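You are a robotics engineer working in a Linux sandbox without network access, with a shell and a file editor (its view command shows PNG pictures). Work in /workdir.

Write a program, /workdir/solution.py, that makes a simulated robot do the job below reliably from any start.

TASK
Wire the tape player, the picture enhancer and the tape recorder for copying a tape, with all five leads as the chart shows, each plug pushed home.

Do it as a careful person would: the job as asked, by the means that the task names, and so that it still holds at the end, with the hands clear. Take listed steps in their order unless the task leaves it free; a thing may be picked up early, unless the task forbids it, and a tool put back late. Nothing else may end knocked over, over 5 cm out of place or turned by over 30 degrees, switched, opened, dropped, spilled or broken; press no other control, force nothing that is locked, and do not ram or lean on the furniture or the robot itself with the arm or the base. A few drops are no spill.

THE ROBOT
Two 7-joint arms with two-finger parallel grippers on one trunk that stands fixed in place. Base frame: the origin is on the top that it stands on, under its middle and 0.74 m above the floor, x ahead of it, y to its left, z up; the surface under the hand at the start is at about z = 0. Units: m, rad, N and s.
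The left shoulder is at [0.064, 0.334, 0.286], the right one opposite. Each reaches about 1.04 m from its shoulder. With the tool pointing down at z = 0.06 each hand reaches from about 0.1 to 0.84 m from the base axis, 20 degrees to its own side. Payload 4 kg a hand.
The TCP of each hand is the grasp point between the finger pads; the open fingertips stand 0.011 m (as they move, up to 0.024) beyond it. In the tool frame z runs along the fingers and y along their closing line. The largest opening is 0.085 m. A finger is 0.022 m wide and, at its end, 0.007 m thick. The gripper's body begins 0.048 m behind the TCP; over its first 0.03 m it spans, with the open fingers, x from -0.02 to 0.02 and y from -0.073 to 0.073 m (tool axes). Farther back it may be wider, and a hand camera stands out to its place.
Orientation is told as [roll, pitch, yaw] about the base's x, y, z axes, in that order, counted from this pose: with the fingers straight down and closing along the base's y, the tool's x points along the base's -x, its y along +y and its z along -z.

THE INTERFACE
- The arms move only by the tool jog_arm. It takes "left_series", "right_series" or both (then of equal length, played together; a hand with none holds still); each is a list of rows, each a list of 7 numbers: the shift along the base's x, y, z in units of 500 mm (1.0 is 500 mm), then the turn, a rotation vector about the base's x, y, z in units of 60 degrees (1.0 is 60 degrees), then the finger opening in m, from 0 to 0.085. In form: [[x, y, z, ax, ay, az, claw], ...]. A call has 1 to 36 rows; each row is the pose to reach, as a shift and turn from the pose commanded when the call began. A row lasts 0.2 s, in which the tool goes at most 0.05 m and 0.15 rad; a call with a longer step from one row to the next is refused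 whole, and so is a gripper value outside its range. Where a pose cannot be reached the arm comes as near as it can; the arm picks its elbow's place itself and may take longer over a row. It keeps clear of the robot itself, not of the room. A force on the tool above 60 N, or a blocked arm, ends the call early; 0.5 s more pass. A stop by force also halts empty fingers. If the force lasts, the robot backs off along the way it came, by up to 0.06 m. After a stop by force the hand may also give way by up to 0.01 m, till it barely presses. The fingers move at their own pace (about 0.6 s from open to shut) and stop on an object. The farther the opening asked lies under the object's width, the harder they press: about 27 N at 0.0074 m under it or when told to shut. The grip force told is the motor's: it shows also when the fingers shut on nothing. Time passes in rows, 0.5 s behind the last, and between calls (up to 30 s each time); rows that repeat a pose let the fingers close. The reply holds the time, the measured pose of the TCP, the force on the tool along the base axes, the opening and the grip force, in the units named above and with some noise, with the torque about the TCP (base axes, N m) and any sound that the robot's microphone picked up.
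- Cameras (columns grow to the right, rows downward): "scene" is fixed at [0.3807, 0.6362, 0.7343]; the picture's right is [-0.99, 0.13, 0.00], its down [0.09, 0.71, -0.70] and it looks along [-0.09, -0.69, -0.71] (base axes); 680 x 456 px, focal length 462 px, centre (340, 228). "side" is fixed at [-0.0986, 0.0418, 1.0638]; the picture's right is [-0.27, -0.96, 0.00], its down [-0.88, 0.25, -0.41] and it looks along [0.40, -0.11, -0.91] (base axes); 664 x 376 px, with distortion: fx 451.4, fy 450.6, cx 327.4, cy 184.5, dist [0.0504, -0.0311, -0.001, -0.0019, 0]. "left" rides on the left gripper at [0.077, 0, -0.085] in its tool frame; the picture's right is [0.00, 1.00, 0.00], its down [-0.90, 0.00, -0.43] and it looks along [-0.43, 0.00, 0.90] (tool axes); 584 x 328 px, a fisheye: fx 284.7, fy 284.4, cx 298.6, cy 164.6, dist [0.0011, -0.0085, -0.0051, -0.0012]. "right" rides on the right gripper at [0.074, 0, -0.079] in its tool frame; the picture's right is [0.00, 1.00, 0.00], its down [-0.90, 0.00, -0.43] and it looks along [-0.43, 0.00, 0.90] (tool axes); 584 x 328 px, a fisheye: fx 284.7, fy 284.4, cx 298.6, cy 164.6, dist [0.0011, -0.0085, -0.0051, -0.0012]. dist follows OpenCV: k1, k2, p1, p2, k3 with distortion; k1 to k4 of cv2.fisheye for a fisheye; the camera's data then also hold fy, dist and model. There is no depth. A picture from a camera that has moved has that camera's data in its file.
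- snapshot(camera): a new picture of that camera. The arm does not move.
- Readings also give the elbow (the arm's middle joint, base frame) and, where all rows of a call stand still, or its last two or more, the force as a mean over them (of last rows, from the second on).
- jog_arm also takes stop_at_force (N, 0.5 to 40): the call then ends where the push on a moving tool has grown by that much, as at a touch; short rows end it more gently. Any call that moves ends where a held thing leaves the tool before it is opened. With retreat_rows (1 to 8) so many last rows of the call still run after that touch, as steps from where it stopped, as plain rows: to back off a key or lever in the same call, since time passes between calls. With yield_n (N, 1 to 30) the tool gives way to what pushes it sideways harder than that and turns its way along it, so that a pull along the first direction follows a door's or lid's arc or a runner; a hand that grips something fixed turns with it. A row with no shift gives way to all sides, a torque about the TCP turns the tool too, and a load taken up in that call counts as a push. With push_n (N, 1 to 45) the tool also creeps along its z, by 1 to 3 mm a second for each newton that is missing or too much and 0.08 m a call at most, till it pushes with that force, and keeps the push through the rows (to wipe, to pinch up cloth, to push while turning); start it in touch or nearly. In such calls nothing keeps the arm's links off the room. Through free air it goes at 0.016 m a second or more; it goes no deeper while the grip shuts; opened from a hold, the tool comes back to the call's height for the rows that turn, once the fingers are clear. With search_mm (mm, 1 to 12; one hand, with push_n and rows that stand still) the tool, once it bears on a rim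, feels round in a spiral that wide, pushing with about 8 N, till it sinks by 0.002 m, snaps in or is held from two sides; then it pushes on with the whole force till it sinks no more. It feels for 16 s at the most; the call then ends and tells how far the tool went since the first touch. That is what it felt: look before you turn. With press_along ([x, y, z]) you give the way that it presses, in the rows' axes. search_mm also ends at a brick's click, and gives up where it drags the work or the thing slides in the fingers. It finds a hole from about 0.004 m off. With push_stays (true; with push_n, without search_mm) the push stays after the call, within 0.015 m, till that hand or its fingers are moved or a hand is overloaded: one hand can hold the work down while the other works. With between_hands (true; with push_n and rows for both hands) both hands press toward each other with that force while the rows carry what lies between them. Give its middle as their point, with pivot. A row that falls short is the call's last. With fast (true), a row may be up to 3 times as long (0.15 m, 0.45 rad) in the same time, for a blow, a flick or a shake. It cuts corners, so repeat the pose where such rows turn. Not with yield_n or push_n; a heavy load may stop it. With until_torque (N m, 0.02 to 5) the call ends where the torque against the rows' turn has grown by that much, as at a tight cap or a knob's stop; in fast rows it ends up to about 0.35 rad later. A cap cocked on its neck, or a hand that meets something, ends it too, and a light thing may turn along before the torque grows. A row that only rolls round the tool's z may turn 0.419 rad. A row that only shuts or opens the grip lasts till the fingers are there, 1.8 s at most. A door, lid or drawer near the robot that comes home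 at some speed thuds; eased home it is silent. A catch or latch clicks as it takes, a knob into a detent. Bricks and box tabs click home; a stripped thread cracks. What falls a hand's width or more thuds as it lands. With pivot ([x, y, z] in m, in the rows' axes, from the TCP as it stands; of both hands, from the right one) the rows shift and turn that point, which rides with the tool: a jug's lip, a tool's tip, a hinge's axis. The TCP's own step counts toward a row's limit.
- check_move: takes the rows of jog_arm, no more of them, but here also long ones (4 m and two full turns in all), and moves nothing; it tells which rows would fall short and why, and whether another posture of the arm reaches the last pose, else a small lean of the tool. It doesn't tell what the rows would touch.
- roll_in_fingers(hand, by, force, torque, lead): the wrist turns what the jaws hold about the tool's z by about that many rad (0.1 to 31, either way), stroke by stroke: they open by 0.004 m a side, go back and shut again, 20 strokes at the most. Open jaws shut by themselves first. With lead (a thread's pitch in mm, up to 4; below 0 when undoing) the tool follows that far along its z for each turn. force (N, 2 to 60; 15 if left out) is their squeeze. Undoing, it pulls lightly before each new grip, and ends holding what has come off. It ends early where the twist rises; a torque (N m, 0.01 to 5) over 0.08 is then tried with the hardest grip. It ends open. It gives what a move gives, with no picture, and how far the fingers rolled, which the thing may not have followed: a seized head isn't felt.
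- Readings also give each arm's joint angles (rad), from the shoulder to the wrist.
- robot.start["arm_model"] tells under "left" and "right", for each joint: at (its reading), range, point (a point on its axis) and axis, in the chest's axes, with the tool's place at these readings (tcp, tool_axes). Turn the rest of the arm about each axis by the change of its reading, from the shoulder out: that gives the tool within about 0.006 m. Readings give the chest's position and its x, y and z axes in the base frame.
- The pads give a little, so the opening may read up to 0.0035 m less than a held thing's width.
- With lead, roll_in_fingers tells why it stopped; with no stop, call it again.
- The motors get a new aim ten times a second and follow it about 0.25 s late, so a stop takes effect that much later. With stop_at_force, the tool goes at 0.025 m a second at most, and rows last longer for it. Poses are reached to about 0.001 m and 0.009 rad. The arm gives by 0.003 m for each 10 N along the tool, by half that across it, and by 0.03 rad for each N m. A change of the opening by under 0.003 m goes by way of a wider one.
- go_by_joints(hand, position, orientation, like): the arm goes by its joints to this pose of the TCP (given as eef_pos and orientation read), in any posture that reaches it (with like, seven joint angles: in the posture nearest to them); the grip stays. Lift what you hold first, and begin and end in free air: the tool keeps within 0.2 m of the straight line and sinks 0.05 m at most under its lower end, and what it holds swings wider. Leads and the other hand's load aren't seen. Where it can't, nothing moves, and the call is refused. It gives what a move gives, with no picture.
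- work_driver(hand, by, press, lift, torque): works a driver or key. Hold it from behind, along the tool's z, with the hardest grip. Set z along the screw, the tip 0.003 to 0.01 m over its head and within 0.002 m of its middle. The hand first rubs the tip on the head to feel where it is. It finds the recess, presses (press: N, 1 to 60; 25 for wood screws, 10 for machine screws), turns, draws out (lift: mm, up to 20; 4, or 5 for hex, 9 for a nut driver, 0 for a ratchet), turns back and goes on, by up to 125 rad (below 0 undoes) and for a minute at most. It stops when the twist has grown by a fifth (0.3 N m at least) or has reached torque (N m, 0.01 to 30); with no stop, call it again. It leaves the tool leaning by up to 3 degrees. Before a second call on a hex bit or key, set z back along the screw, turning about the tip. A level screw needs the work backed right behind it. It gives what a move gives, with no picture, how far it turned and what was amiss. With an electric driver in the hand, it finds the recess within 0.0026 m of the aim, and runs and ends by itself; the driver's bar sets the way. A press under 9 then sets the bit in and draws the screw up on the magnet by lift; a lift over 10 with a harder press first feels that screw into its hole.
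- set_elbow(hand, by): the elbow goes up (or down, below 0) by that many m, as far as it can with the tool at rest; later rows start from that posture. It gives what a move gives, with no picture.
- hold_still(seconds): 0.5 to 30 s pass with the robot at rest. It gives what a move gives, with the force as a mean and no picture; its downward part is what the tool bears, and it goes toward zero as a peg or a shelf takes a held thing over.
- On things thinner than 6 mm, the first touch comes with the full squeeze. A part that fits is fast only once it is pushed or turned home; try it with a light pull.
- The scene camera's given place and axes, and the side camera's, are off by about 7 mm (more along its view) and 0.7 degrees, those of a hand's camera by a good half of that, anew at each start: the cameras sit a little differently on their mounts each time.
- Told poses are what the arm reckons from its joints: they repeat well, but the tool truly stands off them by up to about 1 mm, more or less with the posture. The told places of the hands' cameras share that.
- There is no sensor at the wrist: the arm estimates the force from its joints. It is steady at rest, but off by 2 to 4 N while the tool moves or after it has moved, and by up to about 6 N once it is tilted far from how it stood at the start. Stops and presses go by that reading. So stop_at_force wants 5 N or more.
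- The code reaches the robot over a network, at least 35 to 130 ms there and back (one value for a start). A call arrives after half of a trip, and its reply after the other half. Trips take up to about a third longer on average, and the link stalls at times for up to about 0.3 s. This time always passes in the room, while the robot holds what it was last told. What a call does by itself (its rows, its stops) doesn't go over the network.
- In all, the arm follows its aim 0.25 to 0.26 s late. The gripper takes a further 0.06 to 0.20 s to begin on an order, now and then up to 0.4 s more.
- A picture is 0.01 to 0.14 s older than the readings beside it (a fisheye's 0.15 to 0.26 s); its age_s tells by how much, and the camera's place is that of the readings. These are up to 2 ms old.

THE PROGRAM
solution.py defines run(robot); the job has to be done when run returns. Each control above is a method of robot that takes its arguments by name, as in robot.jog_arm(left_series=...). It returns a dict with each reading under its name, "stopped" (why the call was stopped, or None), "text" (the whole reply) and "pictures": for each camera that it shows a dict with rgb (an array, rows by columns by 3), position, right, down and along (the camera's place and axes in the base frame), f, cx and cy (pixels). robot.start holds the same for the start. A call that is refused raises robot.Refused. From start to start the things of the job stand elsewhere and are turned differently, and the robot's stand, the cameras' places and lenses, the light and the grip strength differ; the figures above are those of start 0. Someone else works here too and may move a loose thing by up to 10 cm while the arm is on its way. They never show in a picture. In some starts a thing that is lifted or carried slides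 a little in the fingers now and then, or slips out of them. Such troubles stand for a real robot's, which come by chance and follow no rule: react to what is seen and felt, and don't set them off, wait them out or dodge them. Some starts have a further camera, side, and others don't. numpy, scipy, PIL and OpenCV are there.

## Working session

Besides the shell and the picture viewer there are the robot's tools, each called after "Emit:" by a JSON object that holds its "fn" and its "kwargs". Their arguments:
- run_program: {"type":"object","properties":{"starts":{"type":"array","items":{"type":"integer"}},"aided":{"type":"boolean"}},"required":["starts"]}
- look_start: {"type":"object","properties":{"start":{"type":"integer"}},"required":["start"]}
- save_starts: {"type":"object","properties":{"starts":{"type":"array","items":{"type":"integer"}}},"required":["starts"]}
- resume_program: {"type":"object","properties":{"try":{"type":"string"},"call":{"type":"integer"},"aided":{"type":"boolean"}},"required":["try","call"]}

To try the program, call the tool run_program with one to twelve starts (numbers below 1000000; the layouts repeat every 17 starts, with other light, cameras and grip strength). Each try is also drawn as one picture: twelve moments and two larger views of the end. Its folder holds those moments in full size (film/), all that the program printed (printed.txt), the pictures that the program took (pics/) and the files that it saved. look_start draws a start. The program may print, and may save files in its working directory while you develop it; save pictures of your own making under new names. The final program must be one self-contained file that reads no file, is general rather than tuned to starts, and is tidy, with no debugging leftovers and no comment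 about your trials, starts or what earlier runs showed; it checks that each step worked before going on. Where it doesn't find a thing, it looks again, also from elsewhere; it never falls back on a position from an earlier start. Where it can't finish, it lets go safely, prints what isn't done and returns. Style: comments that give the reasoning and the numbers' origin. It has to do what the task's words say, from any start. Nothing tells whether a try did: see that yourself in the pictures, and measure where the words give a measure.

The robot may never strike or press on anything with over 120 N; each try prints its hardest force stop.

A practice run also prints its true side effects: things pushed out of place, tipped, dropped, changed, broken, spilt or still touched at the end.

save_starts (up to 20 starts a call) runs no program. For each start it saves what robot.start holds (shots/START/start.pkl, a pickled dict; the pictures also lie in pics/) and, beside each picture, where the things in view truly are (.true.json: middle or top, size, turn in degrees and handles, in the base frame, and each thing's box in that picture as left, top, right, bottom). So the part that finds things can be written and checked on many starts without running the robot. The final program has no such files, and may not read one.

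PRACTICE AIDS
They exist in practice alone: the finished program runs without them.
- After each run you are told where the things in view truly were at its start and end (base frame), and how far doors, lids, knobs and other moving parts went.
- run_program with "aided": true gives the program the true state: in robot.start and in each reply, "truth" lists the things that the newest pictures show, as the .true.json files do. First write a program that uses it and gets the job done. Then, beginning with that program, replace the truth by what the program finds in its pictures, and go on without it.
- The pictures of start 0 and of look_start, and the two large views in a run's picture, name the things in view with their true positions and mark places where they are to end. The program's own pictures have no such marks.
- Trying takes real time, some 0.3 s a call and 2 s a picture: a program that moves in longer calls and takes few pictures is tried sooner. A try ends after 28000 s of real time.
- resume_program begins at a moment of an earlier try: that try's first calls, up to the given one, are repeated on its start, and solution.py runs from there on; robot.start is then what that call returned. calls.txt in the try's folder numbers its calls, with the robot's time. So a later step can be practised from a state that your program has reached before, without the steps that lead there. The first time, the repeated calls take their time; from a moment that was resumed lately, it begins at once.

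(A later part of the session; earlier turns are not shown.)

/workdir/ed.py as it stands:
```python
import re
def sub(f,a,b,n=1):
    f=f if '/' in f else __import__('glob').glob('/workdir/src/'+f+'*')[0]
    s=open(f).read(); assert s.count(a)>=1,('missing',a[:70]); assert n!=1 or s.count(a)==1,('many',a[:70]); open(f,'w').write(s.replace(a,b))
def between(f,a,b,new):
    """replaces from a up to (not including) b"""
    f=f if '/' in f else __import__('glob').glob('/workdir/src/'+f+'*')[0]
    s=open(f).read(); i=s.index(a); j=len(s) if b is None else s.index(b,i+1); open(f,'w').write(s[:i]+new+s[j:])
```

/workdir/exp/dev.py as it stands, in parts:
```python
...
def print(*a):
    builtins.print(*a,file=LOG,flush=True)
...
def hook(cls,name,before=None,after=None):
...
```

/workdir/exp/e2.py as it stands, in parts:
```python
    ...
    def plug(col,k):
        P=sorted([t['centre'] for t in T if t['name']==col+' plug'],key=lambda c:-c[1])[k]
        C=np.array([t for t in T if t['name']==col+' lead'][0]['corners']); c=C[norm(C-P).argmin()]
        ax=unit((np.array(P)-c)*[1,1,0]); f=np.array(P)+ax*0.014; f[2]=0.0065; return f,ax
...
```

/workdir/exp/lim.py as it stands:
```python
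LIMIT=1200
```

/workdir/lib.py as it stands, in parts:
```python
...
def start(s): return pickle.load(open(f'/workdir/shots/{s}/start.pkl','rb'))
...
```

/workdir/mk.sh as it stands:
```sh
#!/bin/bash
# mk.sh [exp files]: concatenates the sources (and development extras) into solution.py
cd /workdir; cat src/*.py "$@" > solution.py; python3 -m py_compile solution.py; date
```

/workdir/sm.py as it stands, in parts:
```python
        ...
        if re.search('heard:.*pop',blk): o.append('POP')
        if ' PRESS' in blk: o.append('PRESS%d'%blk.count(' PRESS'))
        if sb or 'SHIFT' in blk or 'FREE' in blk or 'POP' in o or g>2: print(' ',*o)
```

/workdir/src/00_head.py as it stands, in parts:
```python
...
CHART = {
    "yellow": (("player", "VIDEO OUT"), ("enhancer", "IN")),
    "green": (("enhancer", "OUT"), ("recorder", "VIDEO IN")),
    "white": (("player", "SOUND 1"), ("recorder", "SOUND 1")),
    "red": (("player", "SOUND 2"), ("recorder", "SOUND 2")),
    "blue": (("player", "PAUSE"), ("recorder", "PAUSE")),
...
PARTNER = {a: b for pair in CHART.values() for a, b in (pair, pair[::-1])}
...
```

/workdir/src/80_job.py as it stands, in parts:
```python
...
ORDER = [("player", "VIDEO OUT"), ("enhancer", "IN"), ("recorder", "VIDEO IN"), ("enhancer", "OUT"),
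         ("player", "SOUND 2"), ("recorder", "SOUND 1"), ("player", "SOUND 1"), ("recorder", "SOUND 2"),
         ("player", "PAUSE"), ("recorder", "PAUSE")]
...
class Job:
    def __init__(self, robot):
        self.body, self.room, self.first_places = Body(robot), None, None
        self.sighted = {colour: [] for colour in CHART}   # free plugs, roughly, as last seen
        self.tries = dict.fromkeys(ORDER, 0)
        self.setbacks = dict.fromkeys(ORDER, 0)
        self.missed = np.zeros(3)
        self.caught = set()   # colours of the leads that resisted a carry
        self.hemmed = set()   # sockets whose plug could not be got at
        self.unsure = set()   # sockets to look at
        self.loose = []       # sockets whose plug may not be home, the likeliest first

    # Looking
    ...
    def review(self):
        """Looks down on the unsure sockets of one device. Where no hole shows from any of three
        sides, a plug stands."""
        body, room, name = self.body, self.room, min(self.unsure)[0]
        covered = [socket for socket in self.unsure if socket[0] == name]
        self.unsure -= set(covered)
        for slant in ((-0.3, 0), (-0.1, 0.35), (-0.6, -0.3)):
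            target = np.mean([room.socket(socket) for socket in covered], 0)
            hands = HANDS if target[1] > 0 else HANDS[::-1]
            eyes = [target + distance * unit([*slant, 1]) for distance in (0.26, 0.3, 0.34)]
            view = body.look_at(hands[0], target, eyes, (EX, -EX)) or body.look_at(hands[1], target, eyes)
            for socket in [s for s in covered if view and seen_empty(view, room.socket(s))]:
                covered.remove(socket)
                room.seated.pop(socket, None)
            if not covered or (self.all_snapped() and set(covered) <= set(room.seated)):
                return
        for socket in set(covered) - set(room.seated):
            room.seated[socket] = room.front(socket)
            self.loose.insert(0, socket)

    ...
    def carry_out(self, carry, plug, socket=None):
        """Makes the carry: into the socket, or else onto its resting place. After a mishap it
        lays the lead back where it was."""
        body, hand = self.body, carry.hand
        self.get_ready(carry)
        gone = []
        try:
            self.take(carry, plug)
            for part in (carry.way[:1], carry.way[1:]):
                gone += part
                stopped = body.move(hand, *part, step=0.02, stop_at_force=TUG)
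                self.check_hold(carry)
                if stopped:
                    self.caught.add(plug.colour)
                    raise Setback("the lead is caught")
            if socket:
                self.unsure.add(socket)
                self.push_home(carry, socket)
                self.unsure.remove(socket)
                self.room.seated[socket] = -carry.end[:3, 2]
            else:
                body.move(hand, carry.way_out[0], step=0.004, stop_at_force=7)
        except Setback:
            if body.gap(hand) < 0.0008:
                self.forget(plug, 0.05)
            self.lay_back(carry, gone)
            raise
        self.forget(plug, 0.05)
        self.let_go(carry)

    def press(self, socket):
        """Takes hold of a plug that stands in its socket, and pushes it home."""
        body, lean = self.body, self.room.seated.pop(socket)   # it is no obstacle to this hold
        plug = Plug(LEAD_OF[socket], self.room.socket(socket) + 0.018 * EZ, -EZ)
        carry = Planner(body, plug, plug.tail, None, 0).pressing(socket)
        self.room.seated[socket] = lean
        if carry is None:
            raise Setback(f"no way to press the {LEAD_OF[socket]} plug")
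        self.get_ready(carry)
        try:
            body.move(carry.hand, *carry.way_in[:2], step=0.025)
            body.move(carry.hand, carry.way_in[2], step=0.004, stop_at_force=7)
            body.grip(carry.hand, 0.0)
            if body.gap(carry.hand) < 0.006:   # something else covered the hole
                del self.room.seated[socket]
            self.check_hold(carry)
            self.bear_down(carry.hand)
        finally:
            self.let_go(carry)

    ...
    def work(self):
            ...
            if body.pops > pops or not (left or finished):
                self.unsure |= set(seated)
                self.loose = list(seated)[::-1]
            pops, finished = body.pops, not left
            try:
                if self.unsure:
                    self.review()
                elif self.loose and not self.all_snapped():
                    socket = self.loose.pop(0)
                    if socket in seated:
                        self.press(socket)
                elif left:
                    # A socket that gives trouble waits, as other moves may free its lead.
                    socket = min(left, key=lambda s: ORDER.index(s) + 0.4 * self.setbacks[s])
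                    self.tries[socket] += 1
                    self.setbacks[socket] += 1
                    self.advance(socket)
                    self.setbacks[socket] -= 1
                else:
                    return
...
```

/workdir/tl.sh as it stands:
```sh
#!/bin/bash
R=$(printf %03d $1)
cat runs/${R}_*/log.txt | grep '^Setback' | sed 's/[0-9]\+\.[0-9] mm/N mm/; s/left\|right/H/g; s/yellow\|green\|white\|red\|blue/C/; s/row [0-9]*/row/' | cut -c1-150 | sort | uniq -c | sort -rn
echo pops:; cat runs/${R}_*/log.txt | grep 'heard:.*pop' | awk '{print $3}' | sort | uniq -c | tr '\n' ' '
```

View /workdir/tmp/a.png

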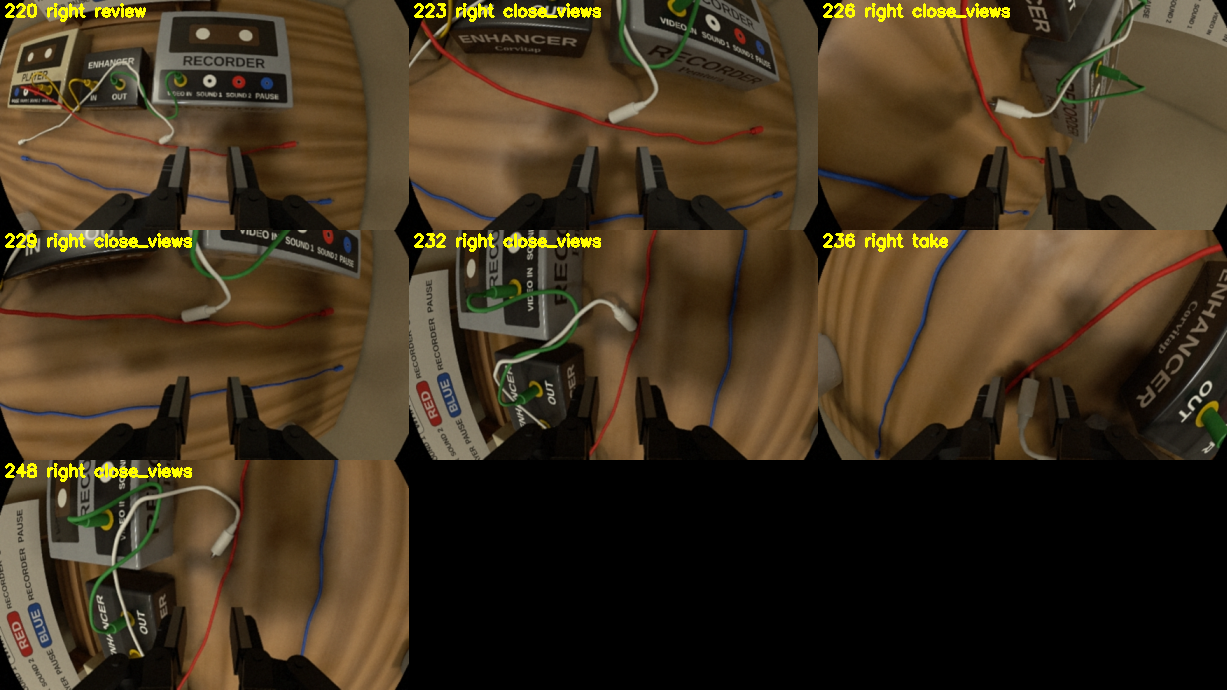

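```bash
cd /workdir && python3 - <<'E'
from ed import *
sub('80','''        self.loose = []       # sockets whose plug may not be home, the likeliest first
''','''        self.loose = []       # sockets whose plug may have popped, the likeliest first
        self.strained = set()   # sockets whose plug was tugged at: it creeps up to 4 mm before it pops
''')
sub('80','''                room.seated.pop(socket, None)
''','''                if socket in room.seated:
                    del room.seated[socket]
                    self.strained |= {PARTNER[socket]} & set(room.seated)
''')
sub('80','''                    self.caught.add(plug.colour)
''','''                    self.caught.add(plug.colour)
                    self.strained |= set(CHART[plug.colour]) & set(self.room.seated)
''')
sub('80','''                else:
                    return
            except''','''                elif self.strained:
                    self.press(self.strained.pop())
                else:
                    return
            except''')
sub('80','''                    socket = self.loose.pop(0)
                    if socket in seated:
                        self.press(socket)
''','''                    self.press(self.loose.pop(0))
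''')
sub('80','''        body, lean = self.body, self.room.seated.pop(socket)''','''        if socket not in self.room.seated:
            return
        body, lean = self.body, self.room.seated.pop(socket)''')
E
cat > exp/e8.py <<'E'

def _after(job,r):
    print('STATE before pressing all'); job.strained=set(ORDER); job.unsure=set(); job.loose=[]
    for s in ORDER:
        try: job.press(s)
        except Setback as e: print('Setback:',e)
def _before(job):
    if SPY.start['left_eef_pos'][0]*1e4%2<1.01: job.hemmed={("enhancer","IN"),("recorder","SOUND 2")}
hook(Job,'work',_before,_after)
E
sed -i "s/SPY.start\['left_eef_pos'\]\[0\]\*1e4%2<1.01/int(SPY.start['pictures']['scene']['rgb'].sum())%2/" exp/e8.py
echo "LIMIT=3000" > exp/lim.py; ./mk.sh exp/dev.py exp/lim.py exp/e8.py
```

```text
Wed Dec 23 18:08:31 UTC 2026
```

Emit:
{"fn": "run_program", "kwargs": {"starts": [17,51,20,37,30,47,33,50], "aided": true}}

```text
start 17: the program ran to its end; ended at 1501 s after 770 calls; force stops 0; side effects: dub white lead a is still touched; picture: runs/016_start17/film.png
truly, at the start (base frame, m): yellow lead middle [0.275, 0.15, 0.002]; yellow plug middle [0.28, 0.322, 0.007], turned 2.0 degrees; yellow plug middle [0.271, -0.022, 0.007], turned 3.0 degrees; green lead middle [0.323, -0.346, 0.002]; green plug middle [0.272, -0.182, 0.007], turned -168.0 degrees; green plug middle [0.374, -0.51, 0.007], turned 22.0 degrees; white lead middle [0.183, -0.064, 0.002]; white plug middle [0.169, 0.261, 0.006], turned -179.0 degrees; white plug middle [0.196, -0.389, 0.006], turned -7.0 degrees; red lead middle [0.197, -0.066, 0.003]; red plug middle [0.224, 0.264, 0.007], turned 58.0 degrees; red plug middle [0.165, -0.395, 0.007], turned -7.0 degrees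; blue lead middle [0.15, -0.168, 0.003]; blue plug middle [0.09, 0.23, 0.006], turned 8.0 degrees; blue plug middle [0.204, -0.567, 0.006], turned -173.0 degrees; wiring chart middle [0.578, -0.094, 0.186], turned -88.0 degrees
truly, at the end (base frame, m): yellow lead middle [0.347, -0.034, 0.171]; yellow plug middle [0.36, 0.034, 0.089], turned -114.0 degrees; yellow plug middle [0.358, -0.082, 0.074], turned 148.0 degrees; green lead middle [0.278, -0.304, 0.005]; green plug middle [0.148, -0.2, 0.007], turned -113.0 degrees; white lead middle [0.279, -0.031, 0.07]; white plug middle [0.183, 0.267, 0.096], turned -161.0 degrees; white plug middle [0.378, -0.285, 0.091], turned -58.0 degrees; red lead middle [0.195, -0.096, 0.044]; red plug middle [0.357, 0.084, 0.089], turned -114.0 degrees; red plug middle [0.154, -0.388, 0.007], turned -163.0 degrees; blue lead middle [0.131, -0.17, 0.003]; blue plug middle [0.091, 0.23, 0.007], turned 10.0 degrees; blue plug middle [0.205, -0.565, 0.007], turned 180.0 degrees; tape player middle [0.409, 0.112, 0.038], turned -87.0 degrees; picture enhancer middle [0.376, -0.111, 0.03], turned -89.0 degrees
getattr(self.robot, control)(**arguments)
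  File "solution.py", line 2065, in call
    if time.time()-s.t0>LIMIT: raise TimeoutError()
                               ^^^^^^^^^^^^^^^^^^^^
TimeoutError

seated 4 tries [1, 1, 11, 9, 1, 2, 1, 0, 0, 0] wall 3001

start 51: the program ran to its end; ended at 1474 s after 783 calls; force stops 0; side effects: none; picture: runs/016_start51/film.png
truly, at the start (base frame, m): yellow lead middle [0.276, 0.15, 0.002]; yellow plug middle [0.28, 0.322, 0.007], turned 2.0 degrees; yellow plug middle [0.271, -0.022, 0.007], turned 3.0 degrees; green lead middle [0.322, -0.346, 0.002]; green plug middle [0.272, -0.182, 0.007], turned -169.0 degrees; green plug middle [0.374, -0.51, 0.007], turned 22.0 degrees; white lead middle [0.183, -0.064, 0.002]; white plug middle [0.169, 0.26, 0.006], turned -180.0 degrees; white plug middle [0.196, -0.389, 0.006], turned -7.0 degrees; red lead middle [0.197, -0.066, 0.003]; red plug middle [0.224, 0.264, 0.007], turned 58.0 degrees; red plug middle [0.165, -0.395, 0.007], turned -7.0 degrees; blue lead middle [0.15, -0.168, 0.003]; blue plug middle [0.09, 0.23, 0.006], turned 8.0 degrees; blue plug middle [0.203, -0.567, 0.006], turned -173.0 degrees; wiring chart middle [0.578, -0.094, 0.186], turned -88.0 degrees
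truly, at the end (base frame, m): yellow lead middle [0.342, -0.033, 0.168]; yellow plug middle [0.36, 0.034, 0.089], turned -119.0 degrees; yellow plug middle [0.36, -0.074, 0.074], turned 135.0 degrees; green lead middle [0.316, -0.292, 0.008]; green plug middle [0.231, -0.173, 0.007], turned 86.0 degrees; green plug middle [0.348, -0.45, 0.007], turned -11.0 degrees; white lead middle [0.299, -0.09, 0.068]; white plug middle [0.355, 0.133, 0.089], turned -126.0 degrees; white plug middle [0.38, -0.278, 0.09], turned -51.0 degrees; red lead middle [0.21, -0.089, 0.045]; red plug middle [0.357, 0.084, 0.089], turned -111.0 degrees; red plug middle [0.156, -0.387, 0.007], turned 180.0 degrees; blue lead middle [0.143, -0.169, 0.003]; blue plug middle [0.091, 0.23, 0.007], turned 12.0 degrees; blue plug middle [0.204, -0.567, 0.007], turned -176.0 degrees; picture enhancer middle [0.377, -0.105, 0.03], turned -92.0 degrees
getattr(self.robot, control)(**arguments)
  File "solution.py", line 2065, in call
    if time.time()-s.t0>LIMIT: raise TimeoutError()
                               ^^^^^^^^^^^^^^^^^^^^
TimeoutError

seated 5 tries [1, 1, 11, 11, 2, 1, 1, 0, 0, 0] wall 3002

start 20: the program ran to its end; ended at 1089 s after 542 calls; force stops 0; side effects: none; picture: runs/016_start20/film.png
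truly, at the start (base frame, m): yellow lead middle [0.404, 0.018, 0.031]; yellow plug middle [0.348, 0.167, 0.007], turned -167.0 degrees; yellow plug middle [0.527, -0.07, 0.067], turned 73.0 degrees; green lead middle [0.408, -0.378, 0.002]; green plug middle [0.39, -0.209, 0.007], turned 4.0 degrees; green plug middle [0.451, -0.544, 0.006], turned 19.0 degrees; white lead middle [0.315, -0.039, 0.002]; white plug middle [0.298, 0.293, 0.007], turned 11.0 degrees; white plug middle [0.335, -0.37, 0.006], turned 5.0 degrees; red lead middle [0.254, -0.216, 0.002]; red plug middle [0.195, 0.11, 0.007], turned 12.0 degrees; red plug middle [0.312, -0.543, 0.007], turned 18.0 degrees; blue lead middle [0.365, -0.258, 0.004]; blue plug middle [0.322, 0.11, 0.008], turned -76.0 degrees; blue plug middle [0.36, -0.656, 0.007], turned 6.0 degrees; wiring chart middle [0.68, -0.078, 0.186], turned -90.0 degrees
truly, at the end (base frame, m): yellow lead middle [0.428, -0.015, 0.094]; yellow plug middle [0.457, 0.027, 0.09], turned -120.0 degrees; yellow plug middle [0.465, -0.084, 0.074], turned -154.0 degrees; green lead middle [0.454, -0.214, 0.148]; green plug middle [0.465, -0.145, 0.074], turned 35.0 degrees; green plug middle [0.443, -0.281, 0.089], turned -170.0 degrees; white lead middle [0.407, -0.1, 0.074]; white plug middle [0.459, 0.127, 0.089], turned -46.0 degrees; white plug middle [0.45, -0.331, 0.089], turned -68.0 degrees; red lead middle [0.396, -0.156, 0.063]; red plug middle [0.458, 0.077, 0.09], turned -106.0 degrees; red plug middle [0.457, -0.38, 0.089], turned -97.0 degrees; blue lead middle [0.404, -0.137, 0.069]; blue plug middle [0.459, 0.177, 0.087], turned -32.0 degrees; blue plug middle [0.465, -0.43, 0.087], turned 162.0 degrees; tape recorder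 middle [0.506, -0.348, 0.038], turned -81.0 degrees
getattr(self.robot, control)(**arguments)
  File "solution.py", line 2065, in call
    if time.time()-s.t0>LIMIT: raise TimeoutError()
                               ^^^^^^^^^^^^^^^^^^^^
TimeoutError

seated 9 tries [1, 2, 6, 1, 1, 1, 1, 2, 1, 1] wall 3009

start 37: the program ran to its end; ended at 958 s after 418 calls; force stops 0; side effects: none; picture: runs/016_start37/film.png
truly, at the start (base frame, m): yellow lead middle [0.404, 0.018, 0.031]; yellow plug middle [0.348, 0.167, 0.007], turned -167.0 degrees; yellow plug middle [0.527, -0.07, 0.067], turned 73.0 degrees; green lead middle [0.408, -0.378, 0.002]; green plug middle [0.39, -0.209, 0.007], turned 4.0 degrees; green plug middle [0.451, -0.543, 0.006], turned 19.0 degrees; white lead middle [0.315, -0.038, 0.002]; white plug middle [0.298, 0.293, 0.007], turned 11.0 degrees; white plug middle [0.335, -0.369, 0.006], turned 5.0 degrees; red lead middle [0.254, -0.216, 0.002]; red plug middle [0.195, 0.11, 0.007], turned 12.0 degrees; red plug middle [0.313, -0.542, 0.007], turned 18.0 degrees; blue lead middle [0.365, -0.258, 0.004]; blue plug middle [0.322, 0.11, 0.008], turned -76.0 degrees; blue plug middle [0.36, -0.656, 0.007], turned 6.0 degrees; wiring chart middle [0.68, -0.078, 0.186], turned -90.0 degrees
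truly, at the end (base frame, m): yellow lead middle [0.426, -0.02, 0.09]; yellow plug middle [0.456, 0.028, 0.089], turned -115.0 degrees; yellow plug middle [0.454, -0.088, 0.074], turned 171.0 degrees; green lead middle [0.401, -0.205, 0.114]; green plug middle [0.435, -0.144, 0.076], turned -39.0 degrees; green plug middle [0.445, -0.287, 0.089], turned -66.0 degrees; white lead middle [0.406, -0.103, 0.074]; white plug middle [0.459, 0.127, 0.089], turned -99.0 degrees; white plug middle [0.454, -0.336, 0.089], turned -85.0 degrees; red lead middle [0.41, -0.141, 0.071]; red plug middle [0.458, 0.078, 0.09], turned -100.0 degrees; red plug middle [0.464, -0.385, 0.089], turned -114.0 degrees; blue lead middle [0.414, -0.137, 0.071]; blue plug middle [0.459, 0.178, 0.087], turned -66.0 degrees; blue plug middle [0.474, -0.434, 0.087], turned -159.0 degrees
seated 10 tries [1, 1, 3, 3, 1, 1, 1, 1, 1, 1] wall 2445

start 30: the program ran to its end; ended at 968 s after 451 calls; force stops 0; side effects: none; picture: runs/016_start30/film.png
truly, at the start (base frame, m): yellow lead middle [0.32, 0.084, 0.007]; yellow plug middle [0.342, 0.254, 0.006], turned -7.0 degrees; yellow plug middle [0.284, -0.084, 0.007], turned 170.0 degrees; green lead middle [0.334, -0.156, 0.004]; green plug middle [0.288, 0.009, 0.006], turned 19.0 degrees; green plug middle [0.364, -0.325, 0.006], turned -171.0 degrees; white lead middle [0.364, -0.101, 0.003]; white plug middle [0.293, 0.223, 0.006], turned 7.0 degrees; white plug middle [0.423, -0.426, 0.007], turned 50.0 degrees; red lead middle [0.335, 0.074, 0.002]; red plug middle [0.383, 0.4, 0.007], turned -5.0 degrees; red plug middle [0.28, -0.25, 0.007], turned 173.0 degrees; blue lead middle [0.269, 0.023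, 0.002]; blue plug middle [0.264, 0.427, 0.007], turned 8.0 degrees; blue plug middle [0.275, -0.381, 0.006], turned 2.0 degrees; tape recorder middle [0.5, -0.255, 0.038], turned -90.0 degrees
truly, at the end (base frame, m): yellow lead middle [0.459, 0.062, 0.168]; yellow plug middle [0.442, 0.143, 0.09], turned -39.0 degrees; yellow plug middle [0.475, 0.014, 0.074], turned -180.0 degrees; green lead middle [0.363, -0.051, 0.063]; green plug middle [0.473, -0.046, 0.076], turned -44.0 degrees; green plug middle [0.246, -0.125, 0.007], turned 163.0 degrees; white lead middle [0.442, -0.012, 0.099]; white plug middle [0.452, 0.242, 0.089], turned 46.0 degrees; white plug middle [0.448, -0.233, 0.089], turned -103.0 degrees; red lead middle [0.432, -0.033, 0.093]; red plug middle [0.447, 0.192, 0.089], turned -21.0 degrees; red plug middle [0.45, -0.283, 0.089], turned -136.0 degrees; blue lead middle [0.401, -0.019, 0.064]; blue plug middle [0.457, 0.291, 0.087], turned -106.0 degrees; blue plug middle [0.451, -0.333, 0.087], turned -53.0 degrees
seated 10 tries [1, 1, 1, 1, 1, 3, 2, 1, 1, 1] wall 2337

start 47: the program ran to its end; ended at 1344 s after 587 calls; force stops 0; side effects: none; picture: runs/016_start47/film.png
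truly, at the start (base frame, m): yellow lead middle [0.32, 0.084, 0.007]; yellow plug middle [0.342, 0.254, 0.006], turned -7.0 degrees; yellow plug middle [0.284, -0.084, 0.007], turned 170.0 degrees; green lead middle [0.334, -0.156, 0.004]; green plug middle [0.288, 0.009, 0.006], turned 19.0 degrees; green plug middle [0.364, -0.325, 0.006], turned -171.0 degrees; white lead middle [0.364, -0.101, 0.003]; white plug middle [0.293, 0.223, 0.006], turned 7.0 degrees; white plug middle [0.423, -0.426, 0.007], turned 50.0 degrees; red lead middle [0.335, 0.074, 0.002]; red plug middle [0.383, 0.4, 0.007], turned -5.0 degrees; red plug middle [0.28, -0.25, 0.007], turned 173.0 degrees; blue lead middle [0.269, 0.023, 0.002]; blue plug middle [0.264, 0.427, 0.007], turned 8.0 degrees; blue plug middle [0.275, -0.381, 0.006], turned 2.0 degrees; tape recorder middle [0.5, -0.255, 0.038], turned -90.0 degrees
truly, at the end (base frame, m): yellow lead middle [0.458, 0.059, 0.168]; yellow plug middle [0.442, 0.142, 0.089], turned -34.0 degrees; yellow plug middle [0.467, 0.017, 0.075], turned 156.0 degrees; green lead middle [0.429, -0.123, 0.153]; green plug middle [0.456, -0.042, 0.074], turned 50.0 degrees; green plug middle [0.448, -0.185, 0.089], turned -83.0 degrees; white lead middle [0.441, -0.036, 0.114]; white plug middle [0.451, 0.241, 0.091], turned 64.0 degrees; white plug middle [0.45, -0.235, 0.089], turned -112.0 degrees; red lead middle [0.427, -0.036, 0.099]; red plug middle [0.447, 0.192, 0.089], turned -22.0 degrees; red plug middle [0.452, -0.285, 0.089], turned -134.0 degrees; blue lead middle [0.37, -0.011, 0.037]; blue plug middle [0.457, 0.291, 0.087], turned -94.0 degrees; blue plug middle [0.276, -0.379, 0.007], turned -33.0 degrees; tape recorder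 middle [0.504, -0.258, 0.038], turned -88.0 degrees
getattr(self.robot, control)(**arguments)
  File "solution.py", line 2065, in call
    if time.time()-s.t0>LIMIT: raise TimeoutError()
                               ^^^^^^^^^^^^^^^^^^^^
TimeoutError

seated 9 tries [1, 2, 1, 7, 1, 3, 1, 1, 1, 1] wall 3004

start 33: the program ran to its end; ended at 1228 s after 622 calls; force stops 0; side effects: none; picture: runs/016_start33/film.png
truly, at the start (base frame, m): yellow lead middle [0.362, 0.202, 0.002]; yellow plug middle [0.372, 0.374, 0.007], turned 0.0 degrees; yellow plug middle [0.353, 0.031, 0.007], turned 2.0 degrees; green lead middle [0.36, -0.263, 0.002]; green plug middle [0.376, -0.092, 0.007], turned 0.0 degrees; green plug middle [0.344, -0.434, 0.007], turned -2.0 degrees; white lead middle [0.421, 0.119, 0.002]; white plug middle [0.448, 0.449, 0.007], turned 174.0 degrees; white plug middle [0.394, -0.211, 0.006], turned -3.0 degrees; red lead middle [0.249, 0.045, 0.002]; red plug middle [0.296, 0.372, 0.006], turned -11.0 degrees; red plug middle [0.192, -0.278, 0.007], turned 173.0 degrees; blue lead middle [0.238, -0.08, 0.003]; blue plug middle [0.219, 0.312, 0.007], turned 160.0 degrees; blue plug middle [0.299, -0.472, 0.006], turned 6.0 degrees; tape player middle [0.512, 0.223, 0.038], turned -89.0 degrees
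truly, at the end (base frame, m): yellow lead middle [0.465, 0.082, 0.167]; yellow plug middle [0.484, 0.167, 0.089], turned -46.0 degrees; yellow plug middle [0.455, 0.013, 0.074], turned 59.0 degrees; green lead middle [0.42, -0.135, 0.103]; green plug middle [0.453, -0.048, 0.075], turned 137.0 degrees; green plug middle [0.463, -0.182, 0.089], turned -57.0 degrees; white lead middle [0.342, 0.164, 0.048]; white plug middle [0.503, 0.263, 0.09], turned 46.0 degrees; white plug middle [0.391, -0.009, 0.007], turned 47.0 degrees; red lead middle [0.43, -0.025, 0.079]; red plug middle [0.494, 0.215, 0.089], turned -122.0 degrees; red plug middle [0.464, -0.282, 0.089], turned -102.0 degrees; blue lead middle [0.406, -0.011, 0.045]; blue plug middle [0.513, 0.314, 0.087], turned -101.0 degrees; blue plug middle [0.314, -0.394, 0.007], turned -13.0 degrees; tape player middle [0.551, 0.23, 0.038], turned -101.0 degrees
getattr(self.robot, control)(**arguments)
  File "solution.py", line 2065, in call
    if time.time()-s.t0>LIMIT: raise TimeoutError()
                               ^^^^^^^^^^^^^^^^^^^^
TimeoutError

seated 8 tries [1, 1, 1, 1, 1, 11, 6, 1, 1, 0] wall 3003

start 50: the program ran to its end; ended at 1318 s after 647 calls; force stops 0; side effects: none; picture: runs/016_start50/film.png
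truly, at the start (base frame, m): yellow lead middle [0.362, 0.202, 0.002]; yellow plug middle [0.372, 0.374, 0.007], turned 0.0 degrees; yellow plug middle [0.353, 0.031, 0.007], turned 2.0 degrees; green lead middle [0.36, -0.263, 0.002]; green plug middle [0.376, -0.092, 0.007], turned 0.0 degrees; green plug middle [0.344, -0.434, 0.007], turned -2.0 degrees; white lead middle [0.421, 0.119, 0.002]; white plug middle [0.448, 0.45, 0.007], turned 174.0 degrees; white plug middle [0.394, -0.211, 0.006], turned -3.0 degrees; red lead middle [0.249, 0.045, 0.002]; red plug middle [0.296, 0.372, 0.006], turned -11.0 degrees; red plug middle [0.192, -0.278, 0.007], turned 173.0 degrees; blue lead middle [0.238, -0.08, 0.003]; blue plug middle [0.219, 0.312, 0.007], turned 160.0 degrees; blue plug middle [0.299, -0.472, 0.006], turned 6.0 degrees; tape recorder middle [0.517, -0.256, 0.038], turned -89.0 degrees
truly, at the end (base frame, m): yellow lead middle [0.475, 0.068, 0.17]; yellow plug middle [0.5, 0.143, 0.091], turned -33.0 degrees; yellow plug middle [0.455, 0.013, 0.074], turned 62.0 degrees; green lead middle [0.423, -0.137, 0.079]; green plug middle [0.453, -0.048, 0.075], turned 122.0 degrees; green plug middle [0.463, -0.182, 0.09], turned -56.0 degrees; white lead middle [0.426, 0.142, 0.003]; white plug middle [0.366, 0.408, 0.007], turned 55.0 degrees; white plug middle [0.408, -0.178, 0.007], turned -152.0 degrees; red lead middle [0.472, 0.447, 0.06]; red plug middle [0.5, 0.193, 0.091], turned -98.0 degrees; red plug middle [0.445, 0.691, 0.048], turned -101.0 degrees; blue lead middle [0.401, 0.179, 0.008]; blue plug middle [0.398, 0.539, 0.007], turned 51.0 degrees; blue plug middle [0.312, -0.212, 0.007], turned 171.0 degrees; picture enhancer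 middle [0.472, -0.018, 0.03], turned -92.0 degrees
getattr(self.robot, control)(**arguments)
  File "solution.py", line 2065, in call
    if time.time()-s.t0>LIMIT: raise TimeoutError()
                               ^^^^^^^^^^^^^^^^^^^^
TimeoutError

seated 5 tries [1, 1, 1, 1, 1, 7, 4, 2, 0, 0] wall 3002
```

```bash
cd /workdir; sed -i "s/if ' PRESS' in blk: o.append('PRESS%d'%blk.count(' PRESS'))/if ' PRESS' in blk: o.append('PRESS%d'%blk.count(' PRESS'))\n        if ' FOLLOW' in blk: o.append('FOLLOW')/; s/or 'POP' in o or/or 'POP' in o or 'FOLLOW' in o or/" sm.py; python3 sm.py 16 | cut -c1-230; ./tl.sh 16; grep -h REFUSED runs/016*/log.txt | cut -c1-330
```

```text
START 17
  #62 green r1 (374 -512 6) h-72 t0 SHIFT r r0 l0 k0 st13>(293 -633 8) s-113 c1.2 !plug is not where it was mea
  #84 green r2 (373 -511 6) h-71 t0 SHIFT r r0 l0 k0 st19>(229 -601 8) s-135 c0.7 !lead is caught.
  #100 green r3 (362 -516 8) h-77 t-5 FREE r r0 l25 k0 st7>(159 -623 12) s-137 c0.2 !cable is still stuck.
  #153 green e1 (284 -221 6) h110 t0 SHIFT l r0 l0 k0 st7>(230 41 8) s90 c0.7 !lead is caught.
  #176 green r4 (319 -533 6) h-121 t0 FREE l r0 l0 k0 st13>(94 -179 12) s148 c0.3 !cable is still stuck.
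  #241 green e2 (207 -212 9) h126 t5 SEAT r r0 l58 k-12 s105 c3.9 !lead is caught.
  #263 green r5 (339 -459 6) h-95 t0 FREE r r0 l-25 k0 st13>(271 -512 12) s-132 c1.5 !cable is still stuck.
  #323 green e3 (216 -167 6) h113 t0 SEAT l r0 l22 k24 s180 c4.6 !lead is caught.
  #347 green r6 (350 -473 6) h-97 t0 FREE r r0 l-25 k0 st7>(247 -519 12) s-141 c1.3 !cable is still stuck.
  #449 green e4 (236 -202 8) h123 t4 SHIFT l r0 l0 k0 st7>(220 -250 8) s112 c0.7
  #471 green e5 (210 -226 6) h125 t0 SEAT r r0 l50 k12 s105 c4.3 !lead is caught.
  #492 green r7 (322 -471 9) h-109 t12 !no way to take green plug wh
  #508 green e6 (207 -192 6) h103 t0 SHIFT l r0 l-25 k0 st50>(248 -199 8) s112 c1.6 !lead is caught.
  #529 green r8 (321 -470 9) h-108 t13 SHIFT r r0 l0 k0 st7>(279 -610 8) s-113 c2.5 !plug is not where it was mea
  #549 green e7 (206 -189 6) h96 t0 SHIFT l r0 l-25 k0 st74>(100 -186 8) s158 c2.2 !lead is caught.
  #570 white r1 (195 -388 6) h-95 t0 SHIFT l r0 l50 k0 st50>(249 -246 8) s-67 c1.4
  #614 green r9 (318 -467 9) h-108 t13 SHIFT r r0 l0 k0 st7>(245 -591 9) s-158 c1.6 !lead is caught.
  #640 green e8 (203 -188 6) h84 t0 FREE l r0 l-25 k0 st13>(-5 -196 12) s154 c-0.0 !cable is still stuck.
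  #697 green r10 (369 -463 10) h-67 t17 !no way to take green plug wh
  #703 green e9 (152 -208 6) h110 t0 SEAT l r0 l32 k24 s180 c4.3 !lead is caught.
  #731 green r11 (348 -457 10) h-94 t14 !no way to take green plug wh
START 20
  #35 yellow e1 SHIFT l r30 l50 k0 st50>(374 28 97) s-173 c2.8 FOLLOW
  #107 green r1 (450 -544 6) h-72 t0 SHIFT r r0 l-25 k0 st50>(275 -470 8) s-113 c1.9 !no clear way for right arm.
  #113 green r2 (450 -545 6) h-72 t0 SHIFT r r0 l25 k0 st13>(247 -531 8) s-135 c1.1 !lead is caught.
  #131 green r3 (448 -544 8) h-69 t-5 FREE r r0 l25 k0 st7>(183 -567 12) s-152 c-0.5
  #217 green r4 (185 -561 6) h-142 t0 SHIFT r r0 l50 k0 st7>(126 -536 8) s-158 c0.6
  #240 green r5 (130 -534 6) h-150 t0 SEAT r r0 l58 k-24 s-60 c1.9 !fingers, 7.3 mm apart
  #341 white p1 (302 242 6) h95 t0 g3 SEAT r r0 l50 k0 s135 c0.7
  #380 red r1 !robot refused: it found no w FOLLOW
  #438 blue r1 (124 -462 6) h-148 t0 SEAT r r0 l58 k0 s-135 c1.1 !fingers, 0.0 mm apart PRESS9
START 30
  #133 white r1 (424 -426 7) h-77 t3 SHIFT r r0 l0 k0 st13>(357 -494 8) s-90 c0.7 !lead is caught.
  #154 white r2 (420 -429 6) h-77 t0 FREE r r0 l0 k0 st13>(280 -491 12) s-139 c0.7
  #244 white p1 !robot refused: it found no w
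  #253 white p2 (346 149 6) h90 t0 SEAT l r0 l58 k-12 s75 c0.8 FOLLOW
  #334 blue r1 (277 -372 6) h-108 t0 SEAT r r0 l58 k-12 s-60 c1.0 POP PRESS10
START 33
  #131 white r1 (393 -212 6) h-95 t0 !no way to take white plug wh
  #138 white r2 (393 -213 6) h-94 t0 !no way to take white plug wh
  #146 white r3 (393 -213 6) h-94 t0 SHIFT l r0 l0 k0 st122>(326 -36 8) s-90 c3.3 !lead is caught.
  #166 white p1 (448 437 6) h84 t0 FREE l r0 l-25 k0 st7>(212 510 12) s141 c0.1 !cable is still stuck.
  #242 white r4 (404 -100 6) h-94 t0 !no way to take white plug wh
  #257 white p2 (317 468 6) h139 t0 SEAT l r0 l50 k-12 s60 c0.7 !lead is caught.
  #278 white r5 (404 -100 6) h-94 t0 g3 !no way to take white plug wh
  #296 white p3 (315 473 6) h128 t0 SEAT l r0 l50 k12 s75 c1.2 !lead is caught.
  #312 white r6 (404 -100 6) h-93 t0 FREE l r0 l-25 k0 st7>(158 557 12) s141 c-0.1
  #395 white r7 (401 -38 8) h-84 t5 SHIFT r r0 l-25 k-25 st122>(320 -37 8) s-90 c3.2 !fingers came down on somethi
  #433 white p4 (163 554 6) h120 t0 SHIFT l r0 l-25 k0 st13>(204 568 8) s135 c0.4
  #458 white p5 (207 569 6) h117 t0 SEAT l r0 l42 k12 s60 c1.5 !device has moved.
  #483 white r8 (387 -18 11) h-30 t-25 SHIFT l r30 l25 k0 st19>(369 -67 11) s-45 c0.3 !fingers, 3.2 mm apart
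  #525 white r9 (395 -34 14) h116 t54 SHIFT l r-60 l-25 k0 st7>(298 -53 9) s-113 c1.0 !plug is not where it was mea
  #565 white r10 SHIFT l r0 l50 k0 st134>(303 -83 98) s-106 c3.1 FOLLOW
START 37
  #61 green r1 (452 -544 6) h-72 t0 !no way to take green plug wh
  #71 green r2 (452 -543 6) h-72 t0 SHIFT r r0 l0 k0 st13>(546 -597 8) s-45 c0.8
  #108 green e1 (385 -294 7) h-32 t3 SEAT l r0 l58 k0 s165 c2.3 !plug did not snap in.
  #142 green e2 (383 -296 6) h-54 t0 SHIFT r r30 l25 k0 st146>(339 -297 11) s112 c2.2
  #307 blue r1 (360 -542 6) h-92 t0 SEAT r r0 l58 k0 s-135 c0.8 !right arm has no room for ca PRESS10
START 47
  #34 yellow e1 (296 -62 6) h-121 t0 SEAT l r0 l42 k0 s-150 c1.2 !fingers came down on somethi
  #100 green e1 (290 15 12) h106 t-29 g3 SEAT l r30 l50 k0 s165 c0.8 !plug did not snap in. !fingers, 0.0 mm apart PRESS1
  #155 green e2 (294 17 12) h113 t-28 SEAT r r0 l50 k0 s165 c0.7 !plug did not snap in. !fingers, 0.0 mm apart PRESS1
  #199 green e3 (297 18 12) h120 t-29 SEAT r r0 l32 k0 s165 c0.9 !plug did not snap in. !fingers, 0.0 mm apart PRESS1
  #269 green e4 (297 18 12) h121 t-27 SHIFT r r30 l25 k0 st19>(369 -67 9) s135 c0.6
  #291 green e5 (352 -69 12) h73 t-29 SEAT l r-30 l42 k0 s180 c1.0 !plug did not snap in.
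  #331 green e6 SHIFT l r0 l0 k0 st50>(296 -32 30) s104 c1.5 FOLLOW
  #386 white r1 (422 -428 6) h-77 t0 SHIFT r r0 l0 k0 st7>(354 -501 8) s-90 c0.7 !lead is caught.
  #408 white r2 (419 -428 8) h-80 t6 FREE r r0 l0 k0 st13>(247 -516 13) s-140 c0.5
START 50
  #36 yellow e1 (348 2 12) h-64 t-27 SEAT l r0 l42 k0 s-120 c0.6 FOLLOW
  #138 white r1 (392 -212 6) h-94 t0 SHIFT r r0 l25 k0 st98>(325 -181 8) s-90 c2.1 !lead is caught.
  #156 white r2 (383 -217 6) h-92 t0 FREE l r0 l-25 k0 st7>(207 516 12) s141 c-0.1 !lead slipped from fingers.
  #205 white r3 (382 -208 6) h-94 t0 SHIFT r r0 l0 k0 st122>(328 -166 8) s-90 c2.7 !lead is caught.
  #224 white p1 (409 430 6) h109 t0 FREE l r0 l25 k0 st13>(241 382 12) s165 c0.0 !cable is still stuck.
  #284 white r4 (352 -195 6) h-89 t0 SHIFT l r0 l25 k0 st7>(325 -228 8) s-90 c0.5 !lead is caught.
  #315 white p2 (348 400 6) h149 t0 FREE l r0 l25 k0 st7>(201 391 12) s165 c0.1 !cable is still stuck.
  #369 white r5 (360 -157 6) h-95 t0 SEAT r r0 l58 k24 s-60 c1.7 !lead is caught.
  #391 white p3 (355 365 6) h-177 t0 g3 FREE l r0 l25 k0 st13>(195 370 12) s175 c0.1 !left arm has no room for car
  #418 white r6 (386 -169 6) h-63 t0 SEAT r r0 l50 k12 s-75 c1.5 !lead is caught.
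  #442 red r1 SHIFT l r0 l50 k0 st50>(499 730 30) s97 c2.8 FOLLOW
  #488 red r2 g13 !left arm did not get there (
  #592 white p4 (389 434 6) h128 t0 g3 FREE l r0 l25 k0 st7>(215 357 12) s176 c-0.1 !cable is still stuck.
START 51
  #65 green r1 (374 -512 6) h-72 t0 SHIFT r r0 l0 k-25 st19>(309 -628 8) s-113 c1.9 !plug is not where it was mea
  #77 green r2 (374 -512 6) h-71 t0 SHIFT r r0 l0 k0 st7>(248 -625 8) s-135 c1.2 !lead is caught.
  #96 green r3 (370 -514 6) h-74 t0 FREE r r0 l0 k0 st7>(157 -627 12) s-137 c0.2 !cable is still stuck.
  #150 green e1 !robot refused: it found no w
  #151 green r4 (328 -514 6) h-121 t0 SHIFT r r0 l0 k0 st7>(269 -570 8) s-158 c0.6 !plug is not where it was mea
  #169 green e2 (273 -192 6) h107 t0 SHIFT r r0 l-25 k0 st7>(233 44 8) s90 c0.7 !lead is caught.
  #192 green r5 (328 -514 6) h-124 t0 FREE r r0 l-25 k0 st13>(163 -566 12) s-154 c-0.3 !cable is still stuck.
  #250 green e3 (287 -224 6) h120 t0 SHIFT l r0 l0 k0 st13>(233 32 8) s90 c1.0 !lead is caught.
  #273 green r6 (314 -509 6) h-149 t0 FREE l r0 l-25 k0 st7>(120 -203 12) s150 c0.7 !cable is still stuck.
  #335 red p1 !right arm did not get there 
  #338 green e4 (217 -229 9) h127 t11 SHIFT l r0 l-50 k0 st7>(242 -264 11) s112 c0.3
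  #361 green e5 (222 -235 6) h116 t0 SHIFT l r0 l-25 k0 st50>(276 -353 8) s90 c1.4
  #382 green e6 (225 -239 6) h115 t0 SEAT r r0 l58 k0 s120 c2.4 !lead is caught.
  #410 green r7 (366 -494 6) h-98 t0 FREE r r0 l0 k0 st13>(193 -589 12) s-139 c0.3 !cable is still stuck.
  #481 green e7 (216 -224 6) h105 t0 SEAT r r0 l58 k24 s75 c6.1 !lead is caught.
  #502 green r8 (192 -202 6) h111 t0 FREE l r30 l25 k0 st74>(33 -234 22) s133 c0.5 !cable is still stuck.
  #554 green e8 (166 -217 6) h116 t0 SHIFT r r30 l50 k0 st98>(157 -217 11) s180 c1.8 !lead is caught.
  #596 green r9 (214 -202 12) h120 t-27 g3 SHIFT r r0 l0 k0 st7>(305 -604 8) s-113 c1.0 !plug is not where it was mea
  #634 green e9 (214 -201 12) h120 t-26 SEAT l r0 l50 k12 s165 c2.2 !lead is caught.
  #659 green r10 (348 -450 7) h-98 t3 SHIFT r r0 l0 k0 st7>(389 -618 8) s-90 c0.9 !lead is caught.
  #685 green e10 (214 -191 6) h173 t0 g4 SEAT l r0 l22 k-24 s180 c5.0 !lead is caught.
  #728 green r11 (348 -450 6) h-100 t0 SHIFT r r0 l0 k0 st7>(222 -603 8) s-135 c1.5 !lead is caught.
     30 Setback: the lead is caught.
     14 Setback: the cable is still stuck.
      8 Setback: no way to take the C plug where it lies.
      6 Setback: the plug is not where it was measuC.
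      5 Setback: the plug did not snap in.
      5 Setback: the fingers, N mm apart, do not hold the lead as they should.
      3 Setback: the robot refused: it found no way there; nothing moved.
      2 Setback: the fingers came down on something.
      2 Setback: the H arm did not get there (None).
      1 Setback: the lead slipped from the fingers.
      1 Setback: the fingers, N mm apart, do not hold the lead as they should
      1 Setback: the device has moved.
      1 Setback: the H arm has no room for the carry.
      1 Setback: the H arm has no room for the carry
      1 Setback: no clear way for the H arm.
pops:
      1 press  REFUSED go_by_joints {'hand': 'left', 'position': array([0.474, 0.045, 0.295]), 'orientation': array([ 0.237, -0.073,  0.511]), 'like': array([0.757, 0.63 , 0.133, 1.043, 0.084, 1.662, 1.979])} [0.691, 0.56, 0.202, 1.086, -0.047, 1.662, 2.107] [1.234, 1.117, -0.187, 0.614, 0.763, 1.785, 1.04]
 REFUSED go_by_joints {'hand': 'left', 'position': array([0.256, 0.055, 0.115]), 'orientation': array([ 0.727, -0.524, -0.422]), 'like': array([ 0.946,  1.017, -0.975,  1.947,  1.104,  1.745,  0.807])} [-0.826, -0.709, -1.754, 2.372, -0.325, 0.457, -0.154] [-0.304, 0.541, -0.03, 1.667, -0.468, 1.271, -0.819]
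 REFUSED go_by_joints {'hand': 'right', 'position': array([ 0.272, -0.216,  0.165]), 'orientation': array([ 0.102, -0.058,  0.   ]), 'like': array([-0.938,  0.224, -1.486,  2.382, -2.869, -0.654, -0.741])} [1.271, 0.867, 0.049, 1.52, 0.354, -0.216, -0.349] [-1.374, 0.288, -1.082, 1.744, -2.866, -1.018, -1.035]
```

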